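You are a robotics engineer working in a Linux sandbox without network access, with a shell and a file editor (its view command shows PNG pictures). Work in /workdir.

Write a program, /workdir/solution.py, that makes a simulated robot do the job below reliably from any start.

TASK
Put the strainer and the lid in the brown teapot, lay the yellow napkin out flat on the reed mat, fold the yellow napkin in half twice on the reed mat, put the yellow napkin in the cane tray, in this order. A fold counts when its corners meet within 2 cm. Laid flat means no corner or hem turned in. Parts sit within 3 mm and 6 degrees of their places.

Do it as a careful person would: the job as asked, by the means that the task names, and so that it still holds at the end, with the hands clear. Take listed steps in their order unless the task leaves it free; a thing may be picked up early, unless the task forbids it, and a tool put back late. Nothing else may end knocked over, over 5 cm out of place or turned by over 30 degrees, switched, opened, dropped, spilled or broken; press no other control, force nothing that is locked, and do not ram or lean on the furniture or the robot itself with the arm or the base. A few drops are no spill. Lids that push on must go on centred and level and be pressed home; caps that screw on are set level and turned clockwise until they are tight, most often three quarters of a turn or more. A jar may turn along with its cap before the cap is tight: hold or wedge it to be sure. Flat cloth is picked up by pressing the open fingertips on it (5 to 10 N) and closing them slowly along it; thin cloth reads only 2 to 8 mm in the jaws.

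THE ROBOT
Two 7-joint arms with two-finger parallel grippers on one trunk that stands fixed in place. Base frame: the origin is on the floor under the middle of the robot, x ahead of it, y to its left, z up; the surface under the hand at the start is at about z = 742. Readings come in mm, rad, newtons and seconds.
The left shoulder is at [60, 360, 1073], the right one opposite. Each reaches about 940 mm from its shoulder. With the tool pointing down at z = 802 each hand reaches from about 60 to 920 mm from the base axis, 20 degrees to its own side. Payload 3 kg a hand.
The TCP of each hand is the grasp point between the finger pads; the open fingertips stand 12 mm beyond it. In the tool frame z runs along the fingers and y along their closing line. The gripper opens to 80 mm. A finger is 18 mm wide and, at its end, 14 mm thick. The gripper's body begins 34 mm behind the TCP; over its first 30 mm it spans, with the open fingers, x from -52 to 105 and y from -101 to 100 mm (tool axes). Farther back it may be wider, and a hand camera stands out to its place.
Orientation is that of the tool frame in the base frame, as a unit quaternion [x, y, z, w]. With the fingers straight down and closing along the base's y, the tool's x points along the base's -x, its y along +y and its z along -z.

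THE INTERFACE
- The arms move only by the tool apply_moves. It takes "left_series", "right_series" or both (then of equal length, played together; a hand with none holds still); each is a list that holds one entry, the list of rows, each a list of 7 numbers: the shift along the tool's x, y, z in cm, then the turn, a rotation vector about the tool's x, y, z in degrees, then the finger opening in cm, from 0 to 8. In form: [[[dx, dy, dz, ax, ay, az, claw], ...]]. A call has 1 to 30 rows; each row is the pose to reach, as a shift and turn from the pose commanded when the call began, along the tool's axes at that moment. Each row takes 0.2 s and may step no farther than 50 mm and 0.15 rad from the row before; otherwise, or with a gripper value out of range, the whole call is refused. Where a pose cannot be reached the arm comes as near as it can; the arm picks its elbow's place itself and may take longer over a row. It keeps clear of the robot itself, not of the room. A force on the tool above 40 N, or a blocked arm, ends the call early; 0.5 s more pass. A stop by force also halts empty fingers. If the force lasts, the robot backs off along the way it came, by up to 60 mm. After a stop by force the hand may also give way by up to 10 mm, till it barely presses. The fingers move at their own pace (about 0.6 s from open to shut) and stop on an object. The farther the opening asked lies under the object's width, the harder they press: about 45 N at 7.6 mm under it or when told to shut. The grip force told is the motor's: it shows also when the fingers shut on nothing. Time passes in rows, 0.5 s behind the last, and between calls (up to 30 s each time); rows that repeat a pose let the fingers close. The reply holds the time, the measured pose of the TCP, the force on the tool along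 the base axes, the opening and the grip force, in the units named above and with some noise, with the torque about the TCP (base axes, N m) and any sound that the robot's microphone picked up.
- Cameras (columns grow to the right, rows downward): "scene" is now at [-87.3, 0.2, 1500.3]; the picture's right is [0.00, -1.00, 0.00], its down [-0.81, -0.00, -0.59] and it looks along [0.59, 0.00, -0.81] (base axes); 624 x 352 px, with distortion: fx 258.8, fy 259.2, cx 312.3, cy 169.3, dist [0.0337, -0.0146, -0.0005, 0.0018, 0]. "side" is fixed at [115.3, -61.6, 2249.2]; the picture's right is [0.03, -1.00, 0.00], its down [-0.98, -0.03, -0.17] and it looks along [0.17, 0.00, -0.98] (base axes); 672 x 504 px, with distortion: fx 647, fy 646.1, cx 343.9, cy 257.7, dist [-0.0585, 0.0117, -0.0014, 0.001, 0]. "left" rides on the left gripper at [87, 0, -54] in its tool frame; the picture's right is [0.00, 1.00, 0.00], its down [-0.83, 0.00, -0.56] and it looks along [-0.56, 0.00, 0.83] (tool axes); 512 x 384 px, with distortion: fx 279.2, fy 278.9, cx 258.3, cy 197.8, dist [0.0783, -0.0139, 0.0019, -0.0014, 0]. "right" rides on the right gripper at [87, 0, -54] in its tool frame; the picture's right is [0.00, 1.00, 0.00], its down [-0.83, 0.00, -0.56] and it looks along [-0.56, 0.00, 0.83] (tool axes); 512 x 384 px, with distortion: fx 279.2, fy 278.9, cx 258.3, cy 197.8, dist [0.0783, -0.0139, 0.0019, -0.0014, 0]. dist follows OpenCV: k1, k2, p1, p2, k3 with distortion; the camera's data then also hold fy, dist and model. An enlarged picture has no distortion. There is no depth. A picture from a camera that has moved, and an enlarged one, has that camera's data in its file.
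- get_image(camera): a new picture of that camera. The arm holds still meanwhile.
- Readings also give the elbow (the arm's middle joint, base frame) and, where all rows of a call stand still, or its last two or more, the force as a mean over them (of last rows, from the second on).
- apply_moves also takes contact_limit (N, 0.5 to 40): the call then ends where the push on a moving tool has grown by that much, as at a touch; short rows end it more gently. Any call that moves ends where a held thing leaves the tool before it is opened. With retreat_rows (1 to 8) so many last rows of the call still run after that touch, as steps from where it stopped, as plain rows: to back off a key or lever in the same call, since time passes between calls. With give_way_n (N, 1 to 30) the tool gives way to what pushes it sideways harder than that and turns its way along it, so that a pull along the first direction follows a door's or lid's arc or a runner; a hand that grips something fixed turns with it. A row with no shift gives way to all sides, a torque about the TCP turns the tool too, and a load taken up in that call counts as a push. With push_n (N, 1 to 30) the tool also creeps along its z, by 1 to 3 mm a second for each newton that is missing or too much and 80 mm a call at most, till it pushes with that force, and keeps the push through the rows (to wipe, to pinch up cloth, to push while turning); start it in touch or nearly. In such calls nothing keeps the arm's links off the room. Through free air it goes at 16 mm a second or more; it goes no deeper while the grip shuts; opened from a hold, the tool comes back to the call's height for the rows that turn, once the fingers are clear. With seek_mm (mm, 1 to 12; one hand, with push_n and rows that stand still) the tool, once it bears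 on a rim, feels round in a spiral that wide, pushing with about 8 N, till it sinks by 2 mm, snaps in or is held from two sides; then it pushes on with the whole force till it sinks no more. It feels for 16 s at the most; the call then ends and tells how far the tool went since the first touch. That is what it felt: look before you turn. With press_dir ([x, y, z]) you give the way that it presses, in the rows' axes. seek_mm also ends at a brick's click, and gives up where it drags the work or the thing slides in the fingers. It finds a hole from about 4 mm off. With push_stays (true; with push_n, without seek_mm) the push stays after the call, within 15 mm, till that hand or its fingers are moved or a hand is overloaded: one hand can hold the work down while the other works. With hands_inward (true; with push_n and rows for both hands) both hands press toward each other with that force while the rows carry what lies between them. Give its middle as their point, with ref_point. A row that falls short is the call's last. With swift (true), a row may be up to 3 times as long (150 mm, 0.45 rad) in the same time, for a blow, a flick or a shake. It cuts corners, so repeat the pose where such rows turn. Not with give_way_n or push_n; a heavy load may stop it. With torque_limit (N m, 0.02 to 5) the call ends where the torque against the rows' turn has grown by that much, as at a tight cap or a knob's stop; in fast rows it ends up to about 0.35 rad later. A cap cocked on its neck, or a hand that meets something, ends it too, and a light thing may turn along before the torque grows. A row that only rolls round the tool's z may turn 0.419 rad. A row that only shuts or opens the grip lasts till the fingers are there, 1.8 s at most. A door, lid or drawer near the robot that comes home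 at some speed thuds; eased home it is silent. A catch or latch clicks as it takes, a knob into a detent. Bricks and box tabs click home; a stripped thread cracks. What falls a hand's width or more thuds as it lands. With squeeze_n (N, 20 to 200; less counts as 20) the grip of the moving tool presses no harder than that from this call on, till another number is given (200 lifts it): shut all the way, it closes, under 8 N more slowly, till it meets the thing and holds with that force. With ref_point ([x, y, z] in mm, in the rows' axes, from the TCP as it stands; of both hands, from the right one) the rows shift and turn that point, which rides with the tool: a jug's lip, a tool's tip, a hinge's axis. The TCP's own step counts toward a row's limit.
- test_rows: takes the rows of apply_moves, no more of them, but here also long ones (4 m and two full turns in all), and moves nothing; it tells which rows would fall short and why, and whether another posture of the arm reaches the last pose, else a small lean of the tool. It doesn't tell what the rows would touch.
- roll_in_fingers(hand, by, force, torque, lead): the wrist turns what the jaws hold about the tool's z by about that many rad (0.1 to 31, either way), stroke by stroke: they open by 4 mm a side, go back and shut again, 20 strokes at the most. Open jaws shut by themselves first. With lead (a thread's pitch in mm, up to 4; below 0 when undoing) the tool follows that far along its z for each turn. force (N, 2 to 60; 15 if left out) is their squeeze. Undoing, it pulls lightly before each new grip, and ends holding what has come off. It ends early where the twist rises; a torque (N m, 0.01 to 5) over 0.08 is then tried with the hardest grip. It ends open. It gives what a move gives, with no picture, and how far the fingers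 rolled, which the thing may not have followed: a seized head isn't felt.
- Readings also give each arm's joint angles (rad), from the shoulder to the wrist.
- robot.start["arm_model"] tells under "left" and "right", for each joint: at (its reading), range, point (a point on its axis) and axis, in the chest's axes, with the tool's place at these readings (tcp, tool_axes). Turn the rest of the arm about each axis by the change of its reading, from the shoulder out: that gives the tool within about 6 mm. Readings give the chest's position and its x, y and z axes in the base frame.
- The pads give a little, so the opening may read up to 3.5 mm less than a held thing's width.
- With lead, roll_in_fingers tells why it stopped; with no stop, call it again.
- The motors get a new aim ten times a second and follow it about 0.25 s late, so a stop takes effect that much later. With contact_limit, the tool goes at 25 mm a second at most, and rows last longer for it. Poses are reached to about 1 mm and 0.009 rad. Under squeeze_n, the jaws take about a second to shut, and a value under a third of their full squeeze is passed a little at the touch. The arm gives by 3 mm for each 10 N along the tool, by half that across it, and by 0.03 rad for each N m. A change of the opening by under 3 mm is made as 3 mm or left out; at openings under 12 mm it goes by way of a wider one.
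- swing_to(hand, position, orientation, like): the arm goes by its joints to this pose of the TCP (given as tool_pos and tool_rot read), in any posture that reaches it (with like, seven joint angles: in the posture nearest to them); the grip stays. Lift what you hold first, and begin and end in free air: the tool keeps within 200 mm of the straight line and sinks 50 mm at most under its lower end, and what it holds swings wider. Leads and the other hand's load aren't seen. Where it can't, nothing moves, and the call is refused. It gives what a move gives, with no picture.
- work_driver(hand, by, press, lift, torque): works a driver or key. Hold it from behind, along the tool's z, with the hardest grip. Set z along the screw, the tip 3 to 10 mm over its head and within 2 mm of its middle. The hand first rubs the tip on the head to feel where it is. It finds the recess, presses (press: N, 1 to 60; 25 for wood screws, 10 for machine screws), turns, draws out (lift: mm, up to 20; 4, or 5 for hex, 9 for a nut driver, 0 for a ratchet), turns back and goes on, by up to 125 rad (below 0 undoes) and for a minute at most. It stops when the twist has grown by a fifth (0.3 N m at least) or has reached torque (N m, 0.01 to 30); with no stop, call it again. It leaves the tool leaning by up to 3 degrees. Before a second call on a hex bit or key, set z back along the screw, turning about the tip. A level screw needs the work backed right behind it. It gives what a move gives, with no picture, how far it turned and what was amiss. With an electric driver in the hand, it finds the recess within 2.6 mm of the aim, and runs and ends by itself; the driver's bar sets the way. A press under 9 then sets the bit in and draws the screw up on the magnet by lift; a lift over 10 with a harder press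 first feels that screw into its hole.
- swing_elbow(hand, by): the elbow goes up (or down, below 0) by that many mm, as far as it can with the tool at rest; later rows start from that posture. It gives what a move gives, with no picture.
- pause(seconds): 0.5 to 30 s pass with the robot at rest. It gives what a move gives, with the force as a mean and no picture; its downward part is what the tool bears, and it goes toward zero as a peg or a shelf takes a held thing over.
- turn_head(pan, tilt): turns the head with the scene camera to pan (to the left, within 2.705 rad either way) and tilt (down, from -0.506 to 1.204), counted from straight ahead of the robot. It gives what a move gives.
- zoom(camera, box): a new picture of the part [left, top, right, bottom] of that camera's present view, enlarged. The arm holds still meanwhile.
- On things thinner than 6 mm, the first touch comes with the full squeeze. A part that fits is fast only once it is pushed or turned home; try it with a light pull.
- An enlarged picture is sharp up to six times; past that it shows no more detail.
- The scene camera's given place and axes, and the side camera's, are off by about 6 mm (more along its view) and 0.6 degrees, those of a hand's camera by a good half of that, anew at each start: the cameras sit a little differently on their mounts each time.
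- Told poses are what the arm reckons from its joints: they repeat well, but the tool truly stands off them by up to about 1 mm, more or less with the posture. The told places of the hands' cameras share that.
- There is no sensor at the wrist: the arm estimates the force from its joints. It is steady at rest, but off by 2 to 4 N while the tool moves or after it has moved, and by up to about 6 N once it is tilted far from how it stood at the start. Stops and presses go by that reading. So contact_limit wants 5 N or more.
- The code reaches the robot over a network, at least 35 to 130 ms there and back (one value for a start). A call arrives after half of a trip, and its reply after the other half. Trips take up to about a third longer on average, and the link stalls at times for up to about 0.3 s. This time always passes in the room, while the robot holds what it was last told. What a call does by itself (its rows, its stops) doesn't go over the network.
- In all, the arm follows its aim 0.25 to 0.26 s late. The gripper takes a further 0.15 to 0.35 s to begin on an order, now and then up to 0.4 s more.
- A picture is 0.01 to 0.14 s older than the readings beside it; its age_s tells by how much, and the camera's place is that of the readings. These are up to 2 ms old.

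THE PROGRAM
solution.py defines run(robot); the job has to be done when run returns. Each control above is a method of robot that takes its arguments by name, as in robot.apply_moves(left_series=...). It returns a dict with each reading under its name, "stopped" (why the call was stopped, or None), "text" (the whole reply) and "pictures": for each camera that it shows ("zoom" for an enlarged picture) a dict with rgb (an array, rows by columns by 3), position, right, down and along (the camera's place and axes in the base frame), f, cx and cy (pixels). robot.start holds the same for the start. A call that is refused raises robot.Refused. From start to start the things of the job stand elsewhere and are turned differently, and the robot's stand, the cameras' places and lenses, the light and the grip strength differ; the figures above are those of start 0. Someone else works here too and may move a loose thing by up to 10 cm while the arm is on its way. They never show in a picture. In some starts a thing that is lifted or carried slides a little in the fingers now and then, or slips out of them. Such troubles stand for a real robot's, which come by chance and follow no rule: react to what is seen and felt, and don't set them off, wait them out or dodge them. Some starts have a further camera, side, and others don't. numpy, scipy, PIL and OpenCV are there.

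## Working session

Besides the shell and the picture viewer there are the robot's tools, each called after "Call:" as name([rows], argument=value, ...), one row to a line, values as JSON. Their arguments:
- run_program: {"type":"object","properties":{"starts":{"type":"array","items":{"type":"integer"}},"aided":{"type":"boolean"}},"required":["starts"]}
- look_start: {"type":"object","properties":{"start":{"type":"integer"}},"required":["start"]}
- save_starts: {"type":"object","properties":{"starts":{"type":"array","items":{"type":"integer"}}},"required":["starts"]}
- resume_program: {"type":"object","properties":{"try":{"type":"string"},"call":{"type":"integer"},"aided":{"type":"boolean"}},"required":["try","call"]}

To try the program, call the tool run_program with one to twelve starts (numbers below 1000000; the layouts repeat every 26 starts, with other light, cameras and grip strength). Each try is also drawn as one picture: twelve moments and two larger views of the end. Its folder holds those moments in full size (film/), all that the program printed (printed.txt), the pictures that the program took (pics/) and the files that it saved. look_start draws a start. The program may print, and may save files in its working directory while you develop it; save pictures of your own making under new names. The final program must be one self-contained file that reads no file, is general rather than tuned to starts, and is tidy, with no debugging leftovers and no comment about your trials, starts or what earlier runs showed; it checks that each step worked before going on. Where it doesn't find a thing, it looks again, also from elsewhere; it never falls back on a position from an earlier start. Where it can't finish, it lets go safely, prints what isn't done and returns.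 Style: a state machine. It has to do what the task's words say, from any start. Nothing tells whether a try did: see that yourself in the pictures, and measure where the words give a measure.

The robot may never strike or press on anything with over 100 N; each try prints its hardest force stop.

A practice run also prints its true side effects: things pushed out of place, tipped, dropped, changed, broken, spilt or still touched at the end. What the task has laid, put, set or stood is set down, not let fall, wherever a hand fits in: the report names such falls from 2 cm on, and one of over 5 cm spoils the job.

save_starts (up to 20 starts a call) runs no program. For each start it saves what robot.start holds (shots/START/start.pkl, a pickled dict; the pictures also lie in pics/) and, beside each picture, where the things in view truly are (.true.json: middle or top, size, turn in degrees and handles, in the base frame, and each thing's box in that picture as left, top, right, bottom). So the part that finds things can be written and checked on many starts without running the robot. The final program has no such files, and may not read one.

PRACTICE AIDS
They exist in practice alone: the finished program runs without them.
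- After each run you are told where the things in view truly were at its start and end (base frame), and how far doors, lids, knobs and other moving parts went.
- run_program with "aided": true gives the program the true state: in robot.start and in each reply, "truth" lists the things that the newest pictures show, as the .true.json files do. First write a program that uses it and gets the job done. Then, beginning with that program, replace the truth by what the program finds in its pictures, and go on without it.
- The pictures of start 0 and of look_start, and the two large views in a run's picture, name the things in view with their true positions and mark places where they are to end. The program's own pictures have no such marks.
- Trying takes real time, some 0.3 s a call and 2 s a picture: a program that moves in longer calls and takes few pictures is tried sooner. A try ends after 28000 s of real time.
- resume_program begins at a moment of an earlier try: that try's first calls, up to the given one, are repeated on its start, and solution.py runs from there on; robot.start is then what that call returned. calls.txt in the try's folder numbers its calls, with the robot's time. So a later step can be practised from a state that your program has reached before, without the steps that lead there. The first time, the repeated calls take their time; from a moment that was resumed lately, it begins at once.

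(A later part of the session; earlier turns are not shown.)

View /workdir/runs/016_start25/film.png

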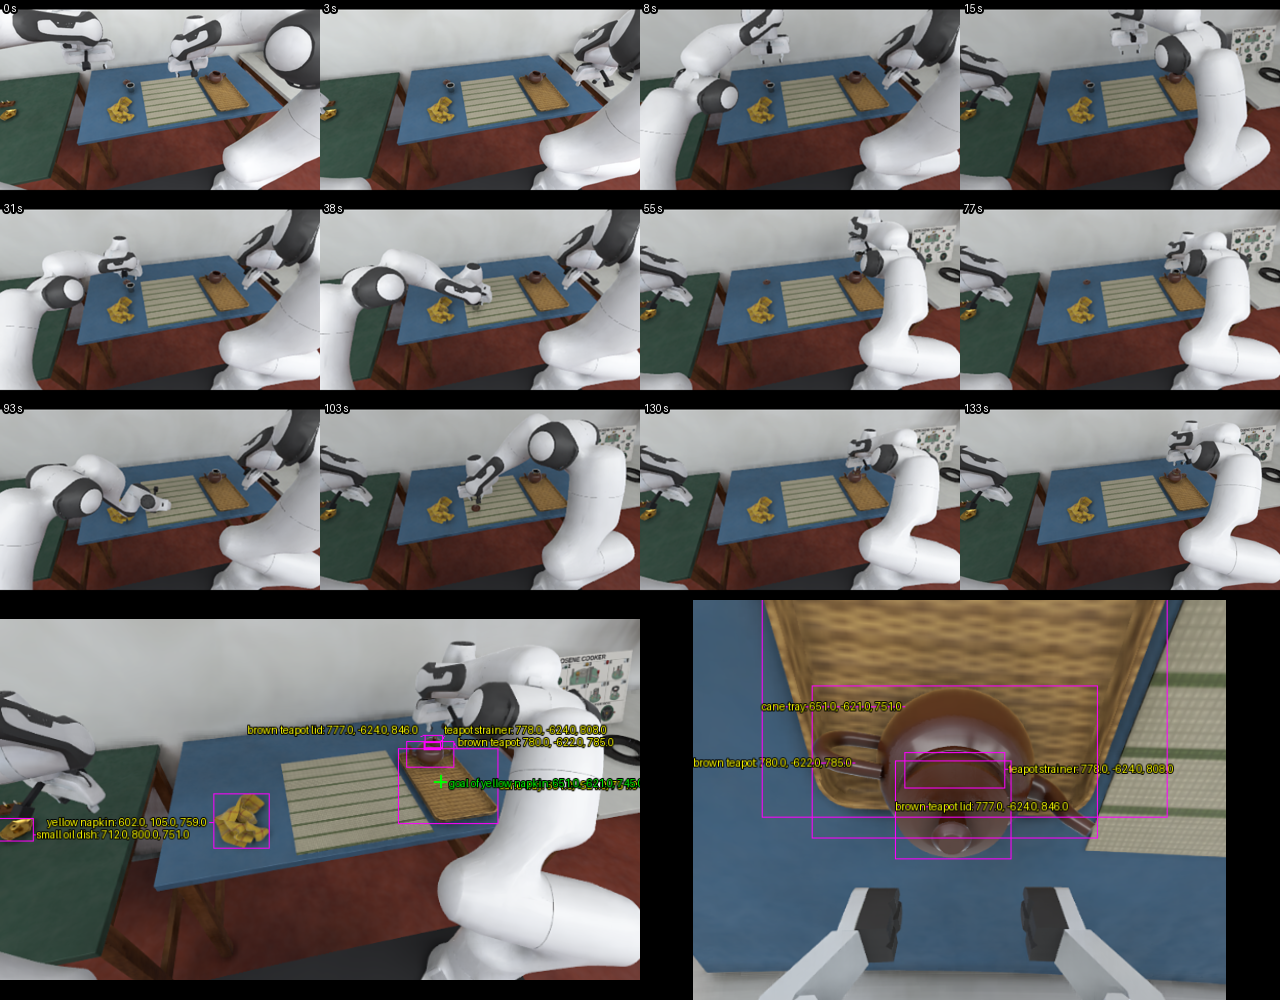

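```bash
cd /workdir; ls; ls dev tools runs; wc -l dev/*.py tools/*; cat dev/p_core.py
```

```text
__pycache__
dev
pics
runs
shots
solution.py
start0
tools
dev:
base0.py
d_draw.py
d_job.py
d_log.py
d_resume.py
e1.py
e2.py
e3.py
e4.py
e5.py
e6.py
p_core.py
p_outline.py
queue.txt
t1.py
x1.py
x2.py
x3.py
x4.py
x5.py

runs:
003_start0
004_start0
004_start1
004_start3
004_start4
004_start7
004_start9
005_start0
005_start1
005_start3
005_start4
006_start0
006_start1
006_start10
006_start11
006_start3
006_start5
006_start7
006_start8
006_start9
007_start9
008_start0
008_start1
008_start10
008_start11
008_start13
008_start19
008_start2
008_start3
008_start4
008_start5
008_start7
008_start9
009_start0
009_start1
009_start10
009_start11
009_start13
009_start19
009_start2
009_start3
009_start4
009_start5
009_start7
009_start9
010_start3
011_start3
012_start3
013_start3
014_start19
015_start19
016_start0
016_start11
016_start12
016_start14
016_start15
016_start2
016_start25
016_start5

tools:
b.sh
common.py
ex.py
fake.py
mont.py
ov2.py
overview.py
plans.py
rows.py
   77 dev/base0.py
   14 dev/d_draw.py
  182 dev/d_job.py
   36 dev/d_log.py
   21 dev/d_resume.py
   24 dev/e1.py
   21 dev/e2.py
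   99 dev/e3.py
   23 dev/e4.py
  120 dev/e5.py
  205 dev/e6.py
  250 dev/p_core.py
  132 dev/p_outline.py
   51 dev/t1.py
   21 dev/x1.py
   26 dev/x2.py
   24 dev/x3.py
   24 dev/x4.py
   33 dev/x5.py
    2 tools/b.sh
   14 tools/common.py
   19 tools/ex.py
   35 tools/fake.py
    9 tools/mont.py
    8 tools/ov2.py
   17 tools/overview.py
   15 tools/plans.py
   15 tools/rows.py
 1517 total
from collections import namedtuple

import cv2
import numpy as np
from scipy.ndimage import gaussian_filter1d, maximum_filter1d
from scipy.optimize import least_squares
from scipy.spatial.transform import Rotation

HANDS = ("left", "right")
SIDE = {"left": 1.0, "right": -1.0}
UP = np.array([0.0, 0.0, 1.0])
FINGERS_DOWN = np.diag([-1.0, 1.0, -1.0])
FINGERTIP = 12.0          # mm from the TCP to the end of the fingers
FINGER_WIDTH = 18.0
WRIST_BACK, WRIST_SIDE = 207.0, 88.0
ARM_SPAN = 706.0          # shoulder to wrist, a little short of the stretched arm
WRIST_TURN = 152.0        # degrees that the wrist rolls either way from its middle

# A stop on a hand's way. None keeps a value; step is the length of a row in mm.
To = namedtuple("To", "position rotation claw step", defaults=(None, None, None, 45.0))


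# ---------------------------------------------------------------- geometry

def unit(v):
    v = np.asarray(v, float)
    return v / max(np.linalg.norm(v), 1e-9)


def dist(a, b):
    return float(np.linalg.norm(np.asarray(a, float) - np.asarray(b, float)))


def heading(v):
    return float(np.degrees(np.arctan2(v[1], v[0])))


def along(degrees):
    return np.array([np.cos(np.radians(degrees)), np.sin(np.radians(degrees))])


def wrap(degrees):
    return (degrees + 180.0) % 360.0 - 180.0


def across(v):
    """The plane vector turned a quarter to the left."""
    return np.array([-v[1], v[0]], float)


def at(xy, z):
    return np.array([xy[0], xy[1], z], float)


def turn(axis, degrees):
    return Rotation.from_rotvec(unit(axis) * np.radians(degrees)).as_matrix()


def tool(yaw, tilt=0.0):
    """Fingers down, the camera behind them as seen along yaw; tilt swings the fingers toward yaw."""
    return turn(UP, yaw) @ turn([0, -1, 0], tilt) @ FINGERS_DOWN


def yaw_of(rotation):
    q = Rotation.from_matrix(rotation @ FINGERS_DOWN).as_quat()
    return wrap(2 * np.degrees(np.arctan2(q[2], q[3])))


# ---------------------------------------------------------------- arms

class Arms:
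    """Moves the two hands through poses given in the base frame."""

    def __init__(self, robot):
        self.robot = robot
        self.reading = dict(robot.start)
        self.aim = {h: self.pose(h) for h in HANDS}
        self.claw = {h: min(self.opening(h), 80.0) if self.grip(h) < 3 else 0.0 for h in HANDS}
        chest = np.array(robot.start["chest position"])
        self.shoulder = {h: chest + robot.start["arm_model"][h]["point"][0] for h in HANDS}

    def pose(self, hand):
        return (np.array(self.reading[hand + "_tool_pos"], float),
                Rotation.from_quat(self.reading[hand + "_tool_rot"]).as_matrix())

    def opening(self, hand):
        return self.reading[hand + "_opening"]

    def grip(self, hand):
        return self.reading[hand + "_grasp_force"]

    def force(self, hand):
        return np.array(self.reading[hand + "_ft_force"], float)

    def call(self, name, **arguments):
        reply = getattr(self.robot, name)(**arguments)
        self.reading.update(reply)
        return reply

    def bearing(self, hand, point):
        return heading(np.asarray(point)[:2] - self.shoulder[hand][:2])

    def spare(self, hand, position, rotation):
        """How many mm of reach the arm has left at this pose."""
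        axis = rotation[:, 2]
        d = position - WRIST_BACK * axis - self.shoulder[hand]
        lengthwise = d @ axis
        return ARM_SPAN - np.hypot(lengthwise, np.linalg.norm(d - lengthwise * axis) - WRIST_SIDE)

    def leaned(self, hand, position, rotation):
        """The rotation, with the fingers swung outward as far as it takes to reach the position."""
        hinge = at(-across(along(self.bearing(hand, position))), 0)
        options = [turn(hinge, a) @ rotation for a in range(0, 61, 3)]
        spare = [self.spare(hand, position, r) for r in options]
        return next((r for r, s in zip(options, spare) if s >= 0), options[int(np.argmax(spare))])

    def roll(self, hand, position, yaw):
        """How far the wrist is rolled from the middle of its range."""
        return wrap(yaw - self.bearing(hand, position) + 45 * SIDE[hand])

    def rows(self, hand, poses):
        p0, r0 = self.aim[hand]
        return [[float(v) for v in (*(r0.T @ (p - p0) / 10),
                                    *Rotation.from_matrix(r0.T @ r).as_rotvec(degrees=True), claw / 10)]
                for p, r, claw in poses]

    def unwound(self, hand, position, rotation):
        """A pose as six numbers that blend without taking the wrist through its end stop."""
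        yaw = yaw_of(rotation)
        lean = Rotation.from_matrix(turn(UP, -yaw) @ rotation @ FINGERS_DOWN).as_rotvec(degrees=True)
        yaw = self.roll(hand, position, yaw) + self.bearing(hand, position) - 45 * SIDE[hand]
        return np.r_[position, yaw, lean[:2]]

    def trace(self, ways):
        """Cuts the ways of the hands into rows of equal number."""
        now = {h: To(*self.aim[h], self.claw[h]) for h in ways}
        poses = {h: [] for h in ways}
        for k in range(max(map(len, ways.values()))):
            ends, count = {}, 1
            for h, way in ways.items():
                goal = To(*(old if new is None else new for old, new in zip(now[h], way[min(k, len(way) - 1)])))
                ends[h] = self.unwound(h, *now[h][:2]), self.unwound(h, *goal[:2])
                change = ends[h][1] - ends[h][0]
                count = max(count, int(np.ceil(np.linalg.norm(change[:3]) / goal.step)),
                            int(np.ceil((abs(change[3]) + np.linalg.norm(change[4:])) / 8.4)))
                now[h] = goal
            for h in ways:
                for v in np.linspace(*ends[h], count + 1)[1:]:
                    lean = Rotation.from_rotvec([v[4], v[5], 0], degrees=True).as_matrix()
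                    poses[h].append((v[:3], turn(UP, v[3]) @ lean @ FINGERS_DOWN, now[h].claw))
        return poses

    def move(self, ways, rest=0, **options):
        """Plays the ways together. True if every hand got to the end of its way."""
        poses = {h: p + p[-1:] * rest for h, p in self.trace(ways).items()}
        for first in range(0, len(next(iter(poses.values()))), 30):
            part = {h: p[first:first + 30] for h, p in poses.items()}
            reply = self.call("apply_moves", **{h + "_series": [self.rows(h, p)] for h, p in part.items()}, **options)
            arrived = not reply["stopped"]
            for h, p in part.items():
                position, rotation, self.claw[h] = p[-1]
                off = dist(self.pose(h)[0], position) > 8 or \
                    Rotation.from_matrix(rotation.T @ self.pose(h)[1]).magnitude() > 0.06
                if "push_n" in options or reply["stopped"] or off:
                    self.aim[h] = self.pose(h)
                    arrived &= "push_n" in options or not off
                else:
                    self.aim[h] = (position, rotation)
            if not arrived:
                return False
        return True

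    def clear(self, ways):
        """True if the hands can go through these (position, rotation) pairs without falling short."""
        series = {h + "_series": [self.rows(h, [(p, r, self.claw[h]) for p, r in way])] for h, way in ways.items()}
        return not any("fall short" in key for key in self.robot.test_rows(**series))

    def unwind(self, hand):
        """Brings a twisted upper arm back into the plane of the arm, with the tool left where it is."""
        joints = list(self.reading[hand + "_joint angles"])
        if abs(joints[2]) < 0.55:
            return
        position, rotation = self.aim[hand]
        joints[0], joints[2], joints[4] = -SIDE[hand] * np.radians(self.bearing(hand, position)), 0.0, 0.0
        try:
            self.call("swing_to", hand=hand, position=position.tolist(), like=[float(j) for j in joints],
                      orientation=Rotation.from_matrix(rotation).as_quat().tolist())
        except self.robot.Refused:
            return
        self.aim[hand] = self.pose(hand)

    def shifted(self, hand, by):
        return self.aim[hand][0] + np.asarray(by, float)

    def raised(self, hand, z):
        """Straight above the hand, no lower than z."""
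        return at(self.aim[hand][0], max(self.aim[hand][0][2], z))


# ---------------------------------------------------------------- cameras

class View:
    """A picture with its camera."""

    def __init__(self, picture):
        self.rgb = np.ascontiguousarray(picture["rgb"])
        self.position = np.array(picture["position"], float)
        self.axes = np.array([picture[k] for k in ("right", "down", "along")], float)
        self.focal = np.array([picture["f"], picture.get("fy", picture["f"])], float)
        self.centre = np.array([picture["cx"], picture["cy"]], float)
        self.distortion = np.array(picture.get("dist", np.zeros(5)), float)
        self.size = np.array(self.rgb.shape[1::-1], float)

    def pixels(self, points):
        local = (np.asarray(points, float) - self.position) @ self.axes.T
        depth = np.maximum(local[..., 2], 1e-3)
        x, y = np.clip(local[..., 0] / depth, -2, 2), np.clip(local[..., 1] / depth, -2, 2)
        k1, k2, p1, p2, k3 = self.distortion
        r = np.minimum(x * x + y * y, 3.0)
        gain = 1 + r * (k1 + r * (k2 + r * k3))
        return np.stack([x * gain + 2 * p1 * x * y + p2 * (r + 2 * x * x),
                         y * gain + 2 * p2 * x * y + p1 * (r + 2 * y * y)], -1) * self.focal + self.centre

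    def rays(self, pixels):
        flat = (np.asarray(pixels, float).reshape(-1, 2) - self.centre) / self.focal
        flat = cv2.undistortPoints(flat[:, None], np.eye(3), self.distortion)[:, 0]
        return np.c_[flat, np.ones(len(flat))] @ self.axes

    def on_plane(self, pixels, z):
        rays = self.rays(pixels)
        return self.position[:2] + rays[:, :2] * ((z - self.position[2]) / rays[:, 2])[:, None]


class Plan:
    """A view drawn onto a level plane: rows run along the base's x, columns along its y."""

    def __init__(self, view, middle, half, z, scale=1.0):
        self.origin = np.asarray(middle, float)[:2] - half
        self.scale, self.z = scale, z
        count = np.ceil(2 * np.broadcast_to(half, 2) / scale).astype(int)
        grid = np.stack(np.meshgrid(np.arange(count[0]), np.arange(count[1]), indexing="ij"), -1)
        uv = view.pixels(np.dstack([self.origin + grid * scale, np.full(count, z)])).astype(np.float32)
        self.seen = ((uv > 1) & (uv < view.size - 2)).all(-1)
        self.rgb = cv2.remap(view.rgb, uv[..., 0], uv[..., 1], cv2.INTER_LINEAR)

    def points(self, pixels):
        return self.origin + np.asarray(pixels, float)[..., ::-1] * self.scale

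    def pixels(self, points):
        return ((np.asarray(points, float)[..., :2] - self.origin) / self.scale)[..., ::-1]
```

```bash
cd /workdir; cat dev/p_outline.py; cat dev/d_job.py
```

```text
# ---------------------------------------------------------------- seeing the napkin

HEM_INSET = 28.0          # mm between a hem and the check line beside it


def tint(rgb):
    """Red over green and green over blue, as logarithms: shading drops out of both."""
    light = np.log(np.asarray(rgb, np.float32) + 4)
    return light[..., :2] - light[..., 1:]


def disc(radius):
    return cv2.getStructuringElement(cv2.MORPH_ELLIPSE, (2 * int(radius) + 1,) * 2)


def line_through(points):
    """A point of the line that fits best, and its direction from the first point to the last."""
    middle = points.mean(0)
    direction = np.linalg.svd(points - middle, full_matrices=False)[2][0]
    return middle, direction * np.sign(direction @ (points[-1] - points[0]))


def crossing(one, other):
    (p, d), (q, e) = one, other
    return p + d * ((q - p) @ across(e)) / (d @ across(e))


class Corner:
    """A tip of the outline with the two stretches of edge that leave it, one point a millimetre."""

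    def __init__(self, tip, legs, directions, checked):
        self.tip, self.legs, self.directions, self.checked = tip, legs, directions, checked
        self.inward = unit(directions[0] + directions[1])

    def spot(self, leg, distance, depth):
        """The point that far along a leg and that deep in the cloth, and the leg's direction there."""
        points = self.legs[leg]
        i = int(np.clip(distance, 0, len(points) - 1))
        direction = unit(points[min(i + 15, len(points) - 1)] - points[max(i - 25, 0)])
        return points[i] + depth * across(direction) * (1, -1)[leg], direction


class Outline:
    """The napkin in a plan: its edge (one point a millimetre, anticlockwise), check lines and corners."""

    def __init__(self, plan, white):
        self.plan = plan
        red, yellow = np.moveaxis(cv2.GaussianBlur(tint(plan.rgb), (0, 0), 0.7) - white, -1, 0)
        pure = ((yellow > 0.56) & (red > 0.03) & (red < 0.25) & plan.seen).astype(np.uint8)
        pure = cv2.morphologyEx(pure, cv2.MORPH_OPEN, disc(2 / plan.scale))
        cloth = (yellow + 2 * red > 0.55) & (yellow > 0.22) & plan.seen & (cv2.dilate(pure, disc(9 / plan.scale)) > 0)
        cloth = cv2.morphologyEx(cloth.astype(np.uint8), cv2.MORPH_CLOSE, disc(2 / plan.scale))
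        rims = cv2.findContours(cloth, cv2.RETR_EXTERNAL, cv2.CHAIN_APPROX_NONE)[0]
        rim = max(rims, key=cv2.contourArea, default=None)
        self.area = 0.0 if rim is None else cv2.contourArea(rim) * plan.scale ** 2
        self.found = self.area > 3000
        if not self.found:
            return
        self.mask = cv2.drawContours(np.zeros_like(cloth), [rim], -1, 1, -1)
        self.whole = bool(cv2.erode(plan.seen.astype(np.uint8), disc(3), borderValue=0)[self.mask > 0].all())
        self.middle = plan.points(np.argwhere(self.mask)[:, ::-1]).mean(0)
        self.lines = ((red - np.median(red[self.mask > 0])) * cv2.erode(self.mask, disc(2))).astype(np.float32)
        edge = gaussian_filter1d(plan.points(rim[:, 0]), 1.5, axis=0, mode="wrap")
        if cv2.contourArea(edge.astype(np.float32), True) < 0:
            edge = edge[::-1]
        edge = np.r_[edge, edge[:1]]
        walked = np.r_[0, np.cumsum(np.linalg.norm(np.diff(edge, axis=0), axis=1))]
        self.edge = np.stack([np.interp(np.arange(int(walked[-1])), walked, c) for c in edge.T], -1)
        self.corners = self.find_corners()

    def sample(self, image, points):
        uv = self.plan.pixels(points).astype(np.float32).reshape(-1, np.shape(points)[-2], 2)
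        return cv2.remap(image, uv[..., 0], uv[..., 1], cv2.INTER_LINEAR).reshape(np.shape(points)[:-1])

    def bends(self, reach):
        """The turn of the edge at each point, in degrees; positive where it juts out."""
        ahead, behind = np.roll(self.edge, -reach, 0) - self.edge, self.edge - np.roll(self.edge, reach, 0)
        return wrap(np.degrees(np.arctan2(ahead[:, 1], ahead[:, 0]) - np.arctan2(behind[:, 1], behind[:, 0])))

    def line_beside(self, start, direction, inward, length):
        """How plainly a check line runs beside this stretch of edge, as it does beside a hem."""
        steps, depths = np.arange(5.0, length, 2), np.arange(10, 46)
        best, inset = 0.0, 0
        for slant in np.linspace(-0.12, 0.12, 5):
            deep = depths[:, None] + slant * (steps - steps.mean())
            strips = [self.sample(self.lines, start + steps[:, None] * direction + (deep + shift)[..., None] * inward)
                      for shift in (-7, 0, 7)]
            crest = np.percentile(strips[1], 25, axis=1) - np.maximum(*(np.median(s, axis=1) for s in strips[::2]))
            if crest.max() > best:
                best, inset = crest.max(), depths[crest.argmax()]
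        return best * np.interp(abs(inset - HEM_INSET), (5, 12), (1, 0))

    def find_corners(self):
        count, sharp, gentle = len(self.edge), self.bends(16), np.abs(self.bends(18))
        corners = []
        for i in np.flatnonzero((sharp > 45) & (sharp >= maximum_filter1d(sharp, 31, mode="wrap"))):
            legs, lines = [], []
            for sign in (1, -1):
                index = (i + sign * np.arange(min(300, count // 2))) % count
                kink = gentle[index] * (np.arange(len(index)) > 26)
                first = int(np.argmax(kink > 24)) if (kink > 24).any() else len(index) - 1
                legs.append(self.edge[index[:first + int(np.argmax(kink[first:first + 22])) + 1]])
                lines.append(line_through(legs[-1][5:45]))
            directions = [line[1] for line in lines]
            square = abs(directions[0] @ directions[1]) < 0.35
            tip = crossing(*lines) if square else self.edge[i]
            checked = min(self.line_beside(tip, directions[k], directions[1 - k], min(len(legs[k]), 55)) for k in (0, 1))
            corners.append(Corner(tip, legs, directions, checked if square and dist(tip, self.edge[i]) < 10 else 0.0))
        return corners

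    def quad(self):
        """The four corners that the sides point to, anticlockwise, whatever became of the tips."""
        box = cv2.boxPoints(cv2.minAreaRect(self.edge.astype(np.float32))).astype(float)
        box = box[np.argsort([heading(p - self.middle) for p in box])]
        for _ in range(3):
            sides = []
            for a, b in zip(box, np.roll(box, -1, 0)):
                direction = unit(b - a)
                share, off = (self.edge - a) @ direction / dist(a, b), (self.edge - a) @ across(direction)
                near = (np.abs(share - 0.5) < 0.33) & (np.abs(off) < 45)
                sides.append(line_through(self.edge[near][np.argsort(share[near])]) if near.sum() > 20 else (a, direction))
            box = np.array([crossing(sides[k - 1], sides[k]) for k in range(4)])
        return box

    def nearest(self, point):
        return self.edge[np.argmin(np.linalg.norm(self.edge - point, axis=1))]

    def depth(self, point):
        """How far the point lies inside the outline."""
        return cv2.pointPolygonTest(self.edge.astype(np.float32), tuple(map(float, point)), True)
TABLE=740.; MAT=742.; SIZE=290.
Grip=namedtuple('Grip','spot yaw tilt width out')
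class Job:
    def __init__(s,robot):
        note_truth(robot.start); s.arms=Arms(robot); s.mat=np.array(TRUTH['reed mat']['top'][:2])
        s.place=np.clip([560,0],s.mat-50,s.mat+50); s.c=np.array(TRUTH['yellow napkin']['centre'][:2]); s.held=[]; s.n=0
        s.rng=np.random.default_rng(START); s.white=np.array([0.02,0.2]); s.did='start'; s.it=0; s.o=None
    def surf(s,q): return MAT if (abs(q-s.mat)<228).all() else TABLE
    def away(s,z=830):
        arms=s.arms; d=at(unit((arms.aim['left'][0]-arms.aim['right'][0])[:2]),0)*60*(dist(arms.aim['left'][0],arms.aim['right'][0])<400)
        return {h:[To(arms.raised(h,min(z,785)),step=30),To(arms.raised(h,z)+SIDE[h]*d)] for h in HANDS}
    def look(s,c,half=230):
        arms=s.arms
        hand='left' if c[1]>-30 else 'right'; other='right' if hand=='left' else 'left'
        R=tool(0,-24); cam=at([np.clip(c[0]+10,420,680),c[1]],1170); p=cam-R@[87,0,-54]; W=s.away()
        W[hand].append(To(p,R,80)); W[other].append(To(at([560,c[1]+SIDE[other]*430],1000),tool(-SIDE[other]*45),80))
        for k in range(2):
            ok=arms.move(W)
            for h in HANDS: arms.unwind(h)
            if ok: break
            W={h:w[-1:] for h,w in W.items()}
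        uv=s.peek(hand).pixels([at(c+half*np.array(k),MAT) for k in((1,1),(1,-1),(-1,1),(-1,-1))])
        lo=np.maximum(uv.min(0),0); hi=np.minimum(uv.max(0),[512,384])
        z=View(arms.call('zoom',camera=hand,box=[int(x) for x in (*lo,*hi)])['pictures']['zoom'])
        pm=Plan(z,s.mat,np.array([205,205]),MAT,4.); g=tint(pm.rgb[pm.seen]); g=g[(g[:,1]<0.4)&(abs(g[:,0]-.03)<.2)&(g[:,1]>0)]
        if len(g)>100: s.white=np.median(g,0)
        pl=Plan(z,c,half+40,MAT+1); pl.seen[:,:max(0,int(s.mat[1]-236-pl.origin[1]))]=False
        o=Outline(pl,s.white)
        pickle.dump(dict(view=z.__dict__,truth=TRUTH['yellow napkin'],c=c,mat=TRUTH['reed mat'],white=s.white),open(f'look{NCALL[0]:03d}.pkl','wb'))
        return o
    def see(s):
        o=s.look(s.c)
        if o.found and not o.whole: o=s.look(o.middle)
        if not o.found: o=s.look(np.array(TRUTH['yellow napkin']['centre'][:2]))
        s.c=o.middle; s.o=o; s.it+=1; s.prev=s.did; s.T=TRUTH['yellow napkin']
        log('RESULT',s.did,'area',round(o.area/841),truth_text()); s.note(s.did,[],False)
        return o
    def note(s,did,marks,say=True):
        s.did=did; cv2.imwrite(f'plan{s.it:02d}.png',draw_outline(s.o,s.T,marks,f"{s.prev} {s.T['lies_open']}"))
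        if say: log('DO',did,np.array(marks).round().tolist())
    def peek(s,hand):
        v=View(s.arms.robot.start['pictures'][hand]); p,R=s.arms.pose(hand)
        v.position=p+R@[87,0,-54]; v.axes=np.array([[0,1,0],[-.83,0,-.56],[-.56,0,.83]])@R.T
        return v
    def tilt_for(s,h,q,yaw,first=0):
        opts=sorted(range(-40,21,2),key=lambda t:abs(t-first)); sp=[s.arms.spare(h,at(q,755),tool(yaw,t)) for t in opts]
        return next((t for t,x in zip(opts,sp) if x>=0),opts[int(np.argmax(sp))])
    def touch(s,q,tilt): return s.surf(q)+1.5+FINGERTIP*np.cos(np.radians(tilt))+9*abs(np.sin(np.radians(tilt)))
    def poses(s,G):
        d=unit(G['left'].spot-G['right'].spot)*np.clip(340-dist(G['left'].spot,G['right'].spot),0,200)/2 if len(G)==2 else np.zeros(2)
        P={}
        for h,g in G.items():
            z=s.touch(g.spot,g.tilt); R=tool(g.yaw,g.tilt); p=at(g.spot+SIDE[h]*d,z+110)
            P[h]=[(p,s.arms.leaned(h,p,R)),(at(g.spot,z+28),R),(at(g.spot,z+4),R)]
        return P
    def hover(s,G):
        P=s.poses(G)
        return s.arms.move({h:[To(*p[0],G[h].width),To(*p[1]),To(*p[2],step=12)] for h,p in P.items()})
    def pinch(s,G):
        arms=s.arms; Z={h:s.touch(g.spot,g.tilt) for h,g in G.items()}
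        if not s.hover(G): state(arms,'approach failed',G); return False
        t1=NOW[0]
        arms.move({h:[To(at(g.spot,Z[h]-2),step=3)] for h,g in G.items()}); Zm={h:arms.pose(h)[0][2] for h in G}; a=[(round(Zm[h]-Z[h],1),arms.force(h)[2]) for h in G]
        arms.move({h:[To(at(g.spot,Zm[h]-1.1),claw=0),To(at(g.spot-g.out*g.width/2,Zm[h]-1.1),step=12)] for h,g in G.items()})
        arms.move({h:[To(claw=0)] for h in G}); t2=NOW[0]
        for k in range(2):
            if arms.move({h:[To(at(arms.aim[h][0],Zm[h]+40),step=14)] for h in G}): break
        log(f'PINCH took {t2-t1:.1f}',[(float(x),float(y)) for x,y in a],[(arms.opening(h),arms.grip(h)) for h in G])
        return all(arms.opening(h)>0.8 for h in G)
    def drop(s,hs):
        s.arms.move({h:[To(at(s.arms.aim[h][0],MAT+22),step=20),To(claw=45)] for h in hs})
    def release(s,G,rel):
        arms=s.arms; Z={h:s.touch(g.spot,g.tilt) for h,g in G.items()}
        if rel==0: arms.move({h:[To(claw=40)] for h in G}); return
        arms.move({h:[To(at(g.spot,Z[h]-1.5),step=2)] for h,g in G.items()}); Zm={h:arms.pose(h)[0][2] for h in G}; t=NOW[0]
        arms.move({h:[To(at(g.spot,Zm[h]-0.8),claw=g.width+12),To(at(g.spot+g.out*(g.width/2+6),Zm[h]-0.8),step=9)] for h,g in G.items()})
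        log('released',[round(Zm[h]-Z[h],1) for h in G],[arms.opening(h) for h in G],[arms.force(h)[2] for h in G])
    def one(s,o):
        arms=s.arms; true=[c for c in o.corners if c.checked>0.04 and all(dist(c.tip,p)>80 for p in s.held)]
        if true: c=max(true,key=lambda c:c.checked*1000+dist(c.tip,o.middle)*.3); C,d=c.tip,c.inward
        else:
            C=o.edge[np.argmax(np.linalg.norm(o.edge-o.middle,axis=1)+s.rng.normal(0,15,len(o.edge))*(s.it>1))]; d=unit(o.edge[np.linalg.norm(o.edge-C,axis=1)<35].mean(0)-C)
        q=C+d*28; x=np.clip(s.place[0],0,600); y0=max(s.mat[1]-150,-230)
        yaw,end=min([(heading(d)+90+k,k) for k in (0,180)],key=lambda y:max(abs(arms.roll('left',q,y[0])),abs(arms.roll('left',[x,y0],y[1])),abs(arms.roll('left',[x,y0+430],y[1]))))
        s.note('one '+('corner' if true else 'tip'),[q])
        if arms.aim['right'][0][1]>-300: arms.move({'right':[To(at([520,-520],1050),tool(0))]})
        if not s.pinch({'left':Grip(q,yaw,s.tilt_for('left',q,yaw),44,np.zeros(2))}): s.drop(['left']); return
        way=[at(q,950),at([x,y0],1140),at([x,y0+110],1070),at([x,y0+260],900),at([x,y0+370],790),at([x,y0+430],761)]
        W=[To(p,arms.leaned('left',p,tool(yaw if k==0 else end))) for k,p in enumerate(way)]
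        ok=arms.move({'left':W[:2],'right':[To(at([520,-600],1050),tool(0))]},rest=2) and arms.move({'left':W[2:]})
        s.drop(['left']); s.c=np.array([x,y0+230]); s.held=[np.array([x,y0+440])]
    def chords(s,o):
        out=[]; true=[c for c in o.corners if c.checked>0.05]; fine=lambda p:any(dist(c.tip,p)<15 for c in true); held=lambda p:any(dist(q,p)<55 for q in s.held)
        for c in true:
            for k in (0,1):
                L=len(c.legs[k]); e=c.legs[k][-1]
                if L>255 or (L>200 and held(e) and dist(c.tip,s.held[np.argmin([dist(q,e) for q in s.held])])>245):
                    far=e if L>255 else min(s.held,key=lambda q:dist(q,e)); far=min(o.corners,key=lambda t:dist(t.tip,far)).tip if L<=255 else far
                    if dist(c.tip,far)>240: out.append((300+40*fine(far)-abs(dist(c.tip,far)-282),'side',c.tip,far) if k==0 else (300+40*fine(far)-abs(dist(c.tip,far)-282),'side',far,c.tip))
                elif L>135:
                    p=c.legs[k][max(125,L-35)]; out.append((90+L*.35,'hem',*((c.tip,p) if k==0 else (p,c.tip))))
        tips=[o.edge[i] for i in np.flatnonzero((o.bends(30)>22)&(o.bends(30)>=maximum_filter1d(o.bends(30),41,mode='wrap')))]
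        for a in tips:
            for b in tips:
                L=dist(a,b)
                if 190<L<335:
                    off=(o.edge-a)@across(unit(b-a))
                    if off.min()>-28 and off.max()>70:
                        out.append((120+sum(55*fine(p)+35*held(p) for p in (a,b))-.5*abs(L-285)+off.min()+.1*off.max(),'chord',a,b))
        return out
    def grips(s,o,kind,a,b,var):
        # the cloth lies to the left of a -> b
        d=unit(b-a); n=across(d); arms=s.arms
        if kind=='side': inset,w=((19,44),(27,32))[var]; qs=[a+(d+n)*inset,b+(n-d)*inset]
        elif kind=='hem': w=40; qs=[a+d*12+n*16,b-d*12+n*16]
        else:
            w=44; qs=[p+unit(o.edge[np.linalg.norm(o.edge-p,axis=1)<45].mean(0)-p)*24 for p in (a,b)]
        opts=[]
        for ql,qr in (qs,qs[::-1]):
            hd=90+wrap(heading(ql-qr)-90); span=dist(ql,qr); far=np.sign(n@along(hd-90))
            if abs(hd-90)>115: continue
            for first in ([0,14] if span>200 else [14,20]):
                G={}
                for h,q in zip(HANDS,(ql,qr)):
                    yaw=hd-90-SIDE[h]*(90+45*far*(kind!='hem'))
                    G[h]=Grip(q,yaw,s.tilt_for(h,q,yaw,first),w,(unit(SIDE[h]*along(hd)-n) if kind=='side' else np.zeros(2)))
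                opts.append((max(dist(g.spot,arms.shoulder[h][:2]) for h,g in G.items())-1.5*(ql[1]-qr[1])+first,G,far))
        for _,G,far in sorted(opts,key=lambda x:x[0]):
            if arms.clear({h:p[::2] for h,p in s.poses(G).items()}): return G,far
        return None,0
    def lay(s,G,far,rel,depth):
        arms=s.arms
        if not s.pinch(G): s.drop(HANDS); return
        l,r=(arms.aim[h][0][:2] for h in HANDS); hd=90+wrap(heading(l-r)-90); span=dist(l,r); m0=(l+r)/2; y=s.place[1]
        off={h:g.yaw-hd+90 for h,g in G.items()}; first=0 if span>200 else 14
        xe=s.place[0]-far*(145-depth); x0=np.clip(xe+far*(SIZE-depth+75),310,860)
        k=max(int(abs(hd-90)/8.2),int(dist(at(m0,160),at([x0,y],345))/45))+1
        way=[(at(m0,MAT+160)+f*(at([x0,y],MAT+345)-at(m0,MAT+160)),hd+(90-hd)*f) for f in np.linspace(0,1,k+1)]+[(at([x0,y],MAT+SIZE-depth+22),90)]; k+=2
        way+=[(at([x0-far*90,y],MAT+SIZE-depth-40),90),(at([xe+far*110,y],MAT+90),90),(at([xe+far*40,y],MAT+30),90)]
        W={}; E={}
        for h in HANDS:
            W[h]=[]
            for p,a in way:
                q=p+SIDE[h]*at(along(a),0)*span/2; W[h].append(To(q,arms.leaned(h,q,tool(a-90+off[h],first)),step=49.5 if len(W[h])<k else 38))
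            q=np.array([xe,y+SIDE[h]*span/2]); t=s.tilt_for(h,q,off[h],first); E[h]=Grip(q,off[h],t,G[h].width,turn(UP,90-hd)[:2,:2]@G[h].out)
            W[h].append(To(at(q,s.touch(q,t)+3),tool(off[h],t),step=15))
        ok=arms.move({h:w[:k] for h,w in W.items()},rest=1)
        if not ok: state(arms,'hang failed')
        if arms.move({h:w[k:] for h,w in W.items()}): s.release(E,rel)
        else: state(arms,'lay failed'); s.drop(HANDS)
        s.c=s.place.copy(); s.held=[E[h].spot+E[h].out*25 for h in HANDS]
    def stroke(s,o,paths,dz,anchor=None):
        # paths: list of (start,end) for one hand; the other hand holds the cloth down
        arms=s.arms; a,b=paths[0]; d=unit(b-a); h='left' if a[1]>o.middle[1] else 'right'; k='right' if h=='left' else 'left'
        if anchor is None:
            pts=[a+np.array([x,y]) for x in range(-260,261,15) for y in range(-260,261,15)]
            pts=[p for p in pts if 165<dist(p,a)<230 and (a-p)[1]*SIDE[h]>60 and o.depth(p)>32]
            if not pts: log('no anchor'); return
            anchor=min(pts,key=lambda p:abs((p-a)@across(d))-.3*abs(p[1]-a[1]))
        hd=heading(a-anchor)
        G={h:Grip(a,hd+180,min(s.tilt_for(h,q,hd+180) for q in (a,b)),12,0),k:Grip(anchor,hd,s.tilt_for(k,anchor,hd),45,0)}
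        if not s.hover(G): state(arms,'stroke approach failed'); return
        z=s.touch(a,G[h].tilt)+s.layers; zk=s.touch(anchor,G[k].tilt)+s.layers
        arms.move({k:[To(at(anchor,zk-2.5),step=3)]}); W=[]
        for a,b in paths: W+=[To(at(a,z+22)),To(at(a,z+5),step=12),To(at(a,z+dz),step=3),To(),To(at(b,z+dz),step=14),To(at(b,z+25))]
        arms.move({h:W[2:]}); state(arms,'stroked',[k])
        arms.move(s.away(800))
    def iron(s,o,quad,which,dz):
        for c in quad[which]:
            gap=dist(c,o.nearest(c)); d=unit(c-o.nearest(c)) if gap>12 else unit(c-quad.mean(0)) if s.layers==0 else np.sign(c-quad.mean(0))/2**.5
            s.stroke(o,[(c-d*(2*gap+50),c+d*22)],dz)
    def fold1(s,o,var):
        arms=s.arms; Q=o.quad(); Q=np.roll(Q,-int(np.argmin(Q@[1,1])),0)   # near right, far right, far left, near left
        G,far=s.grips(o,'side',Q[1],Q[2],var); s.note(f'fold1 v{var}',[g.spot for g in G.values()])
        if not s.pinch(G): s.drop(HANDS); return
        log('pinched',truth_text()); W={}; E={}; hk=s.rng.choice([.85,1.0])
        for h,(f,n) in zip(HANDS,((Q[2],Q[3]),(Q[1],Q[0]))):
            p=arms.aim[h][0][:2]; d=unit(n-f); mid=(f+n)/2; r=(mid-G[h].spot)@d; e=p+d*2*((mid-p)@d); t=s.tilt_for(h,e,G[h].yaw); m=(p+e)/2
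            W[h]=[To(at(p+(m-p)*.45,MAT+r*.68*hk),step=25),To(at(m,MAT+r*hk),tool(G[h].yaw,t),step=25),To(at(e+(m-e)*.45,MAT+r*.62*hk),step=25),To(at(e+(m-e)*.1,MAT+30),step=25),To(at(e,s.touch(e,t)+5),step=8)]
        arms.move({h:w[:2] for h,w in W.items()}); arms.call('get_image',camera='scene'); log('apex',hk,truth_text())
        arms.move({h:w[2:] for h,w in W.items()}); log('down',truth_text()); arms.move({h:[To(claw=36)] for h in HANDS}); s.did+=f' h{hk}'
        s.c=(Q[0]+Q[3])/2*.75+(Q[1]+Q[2])/2*.25; return Q
```

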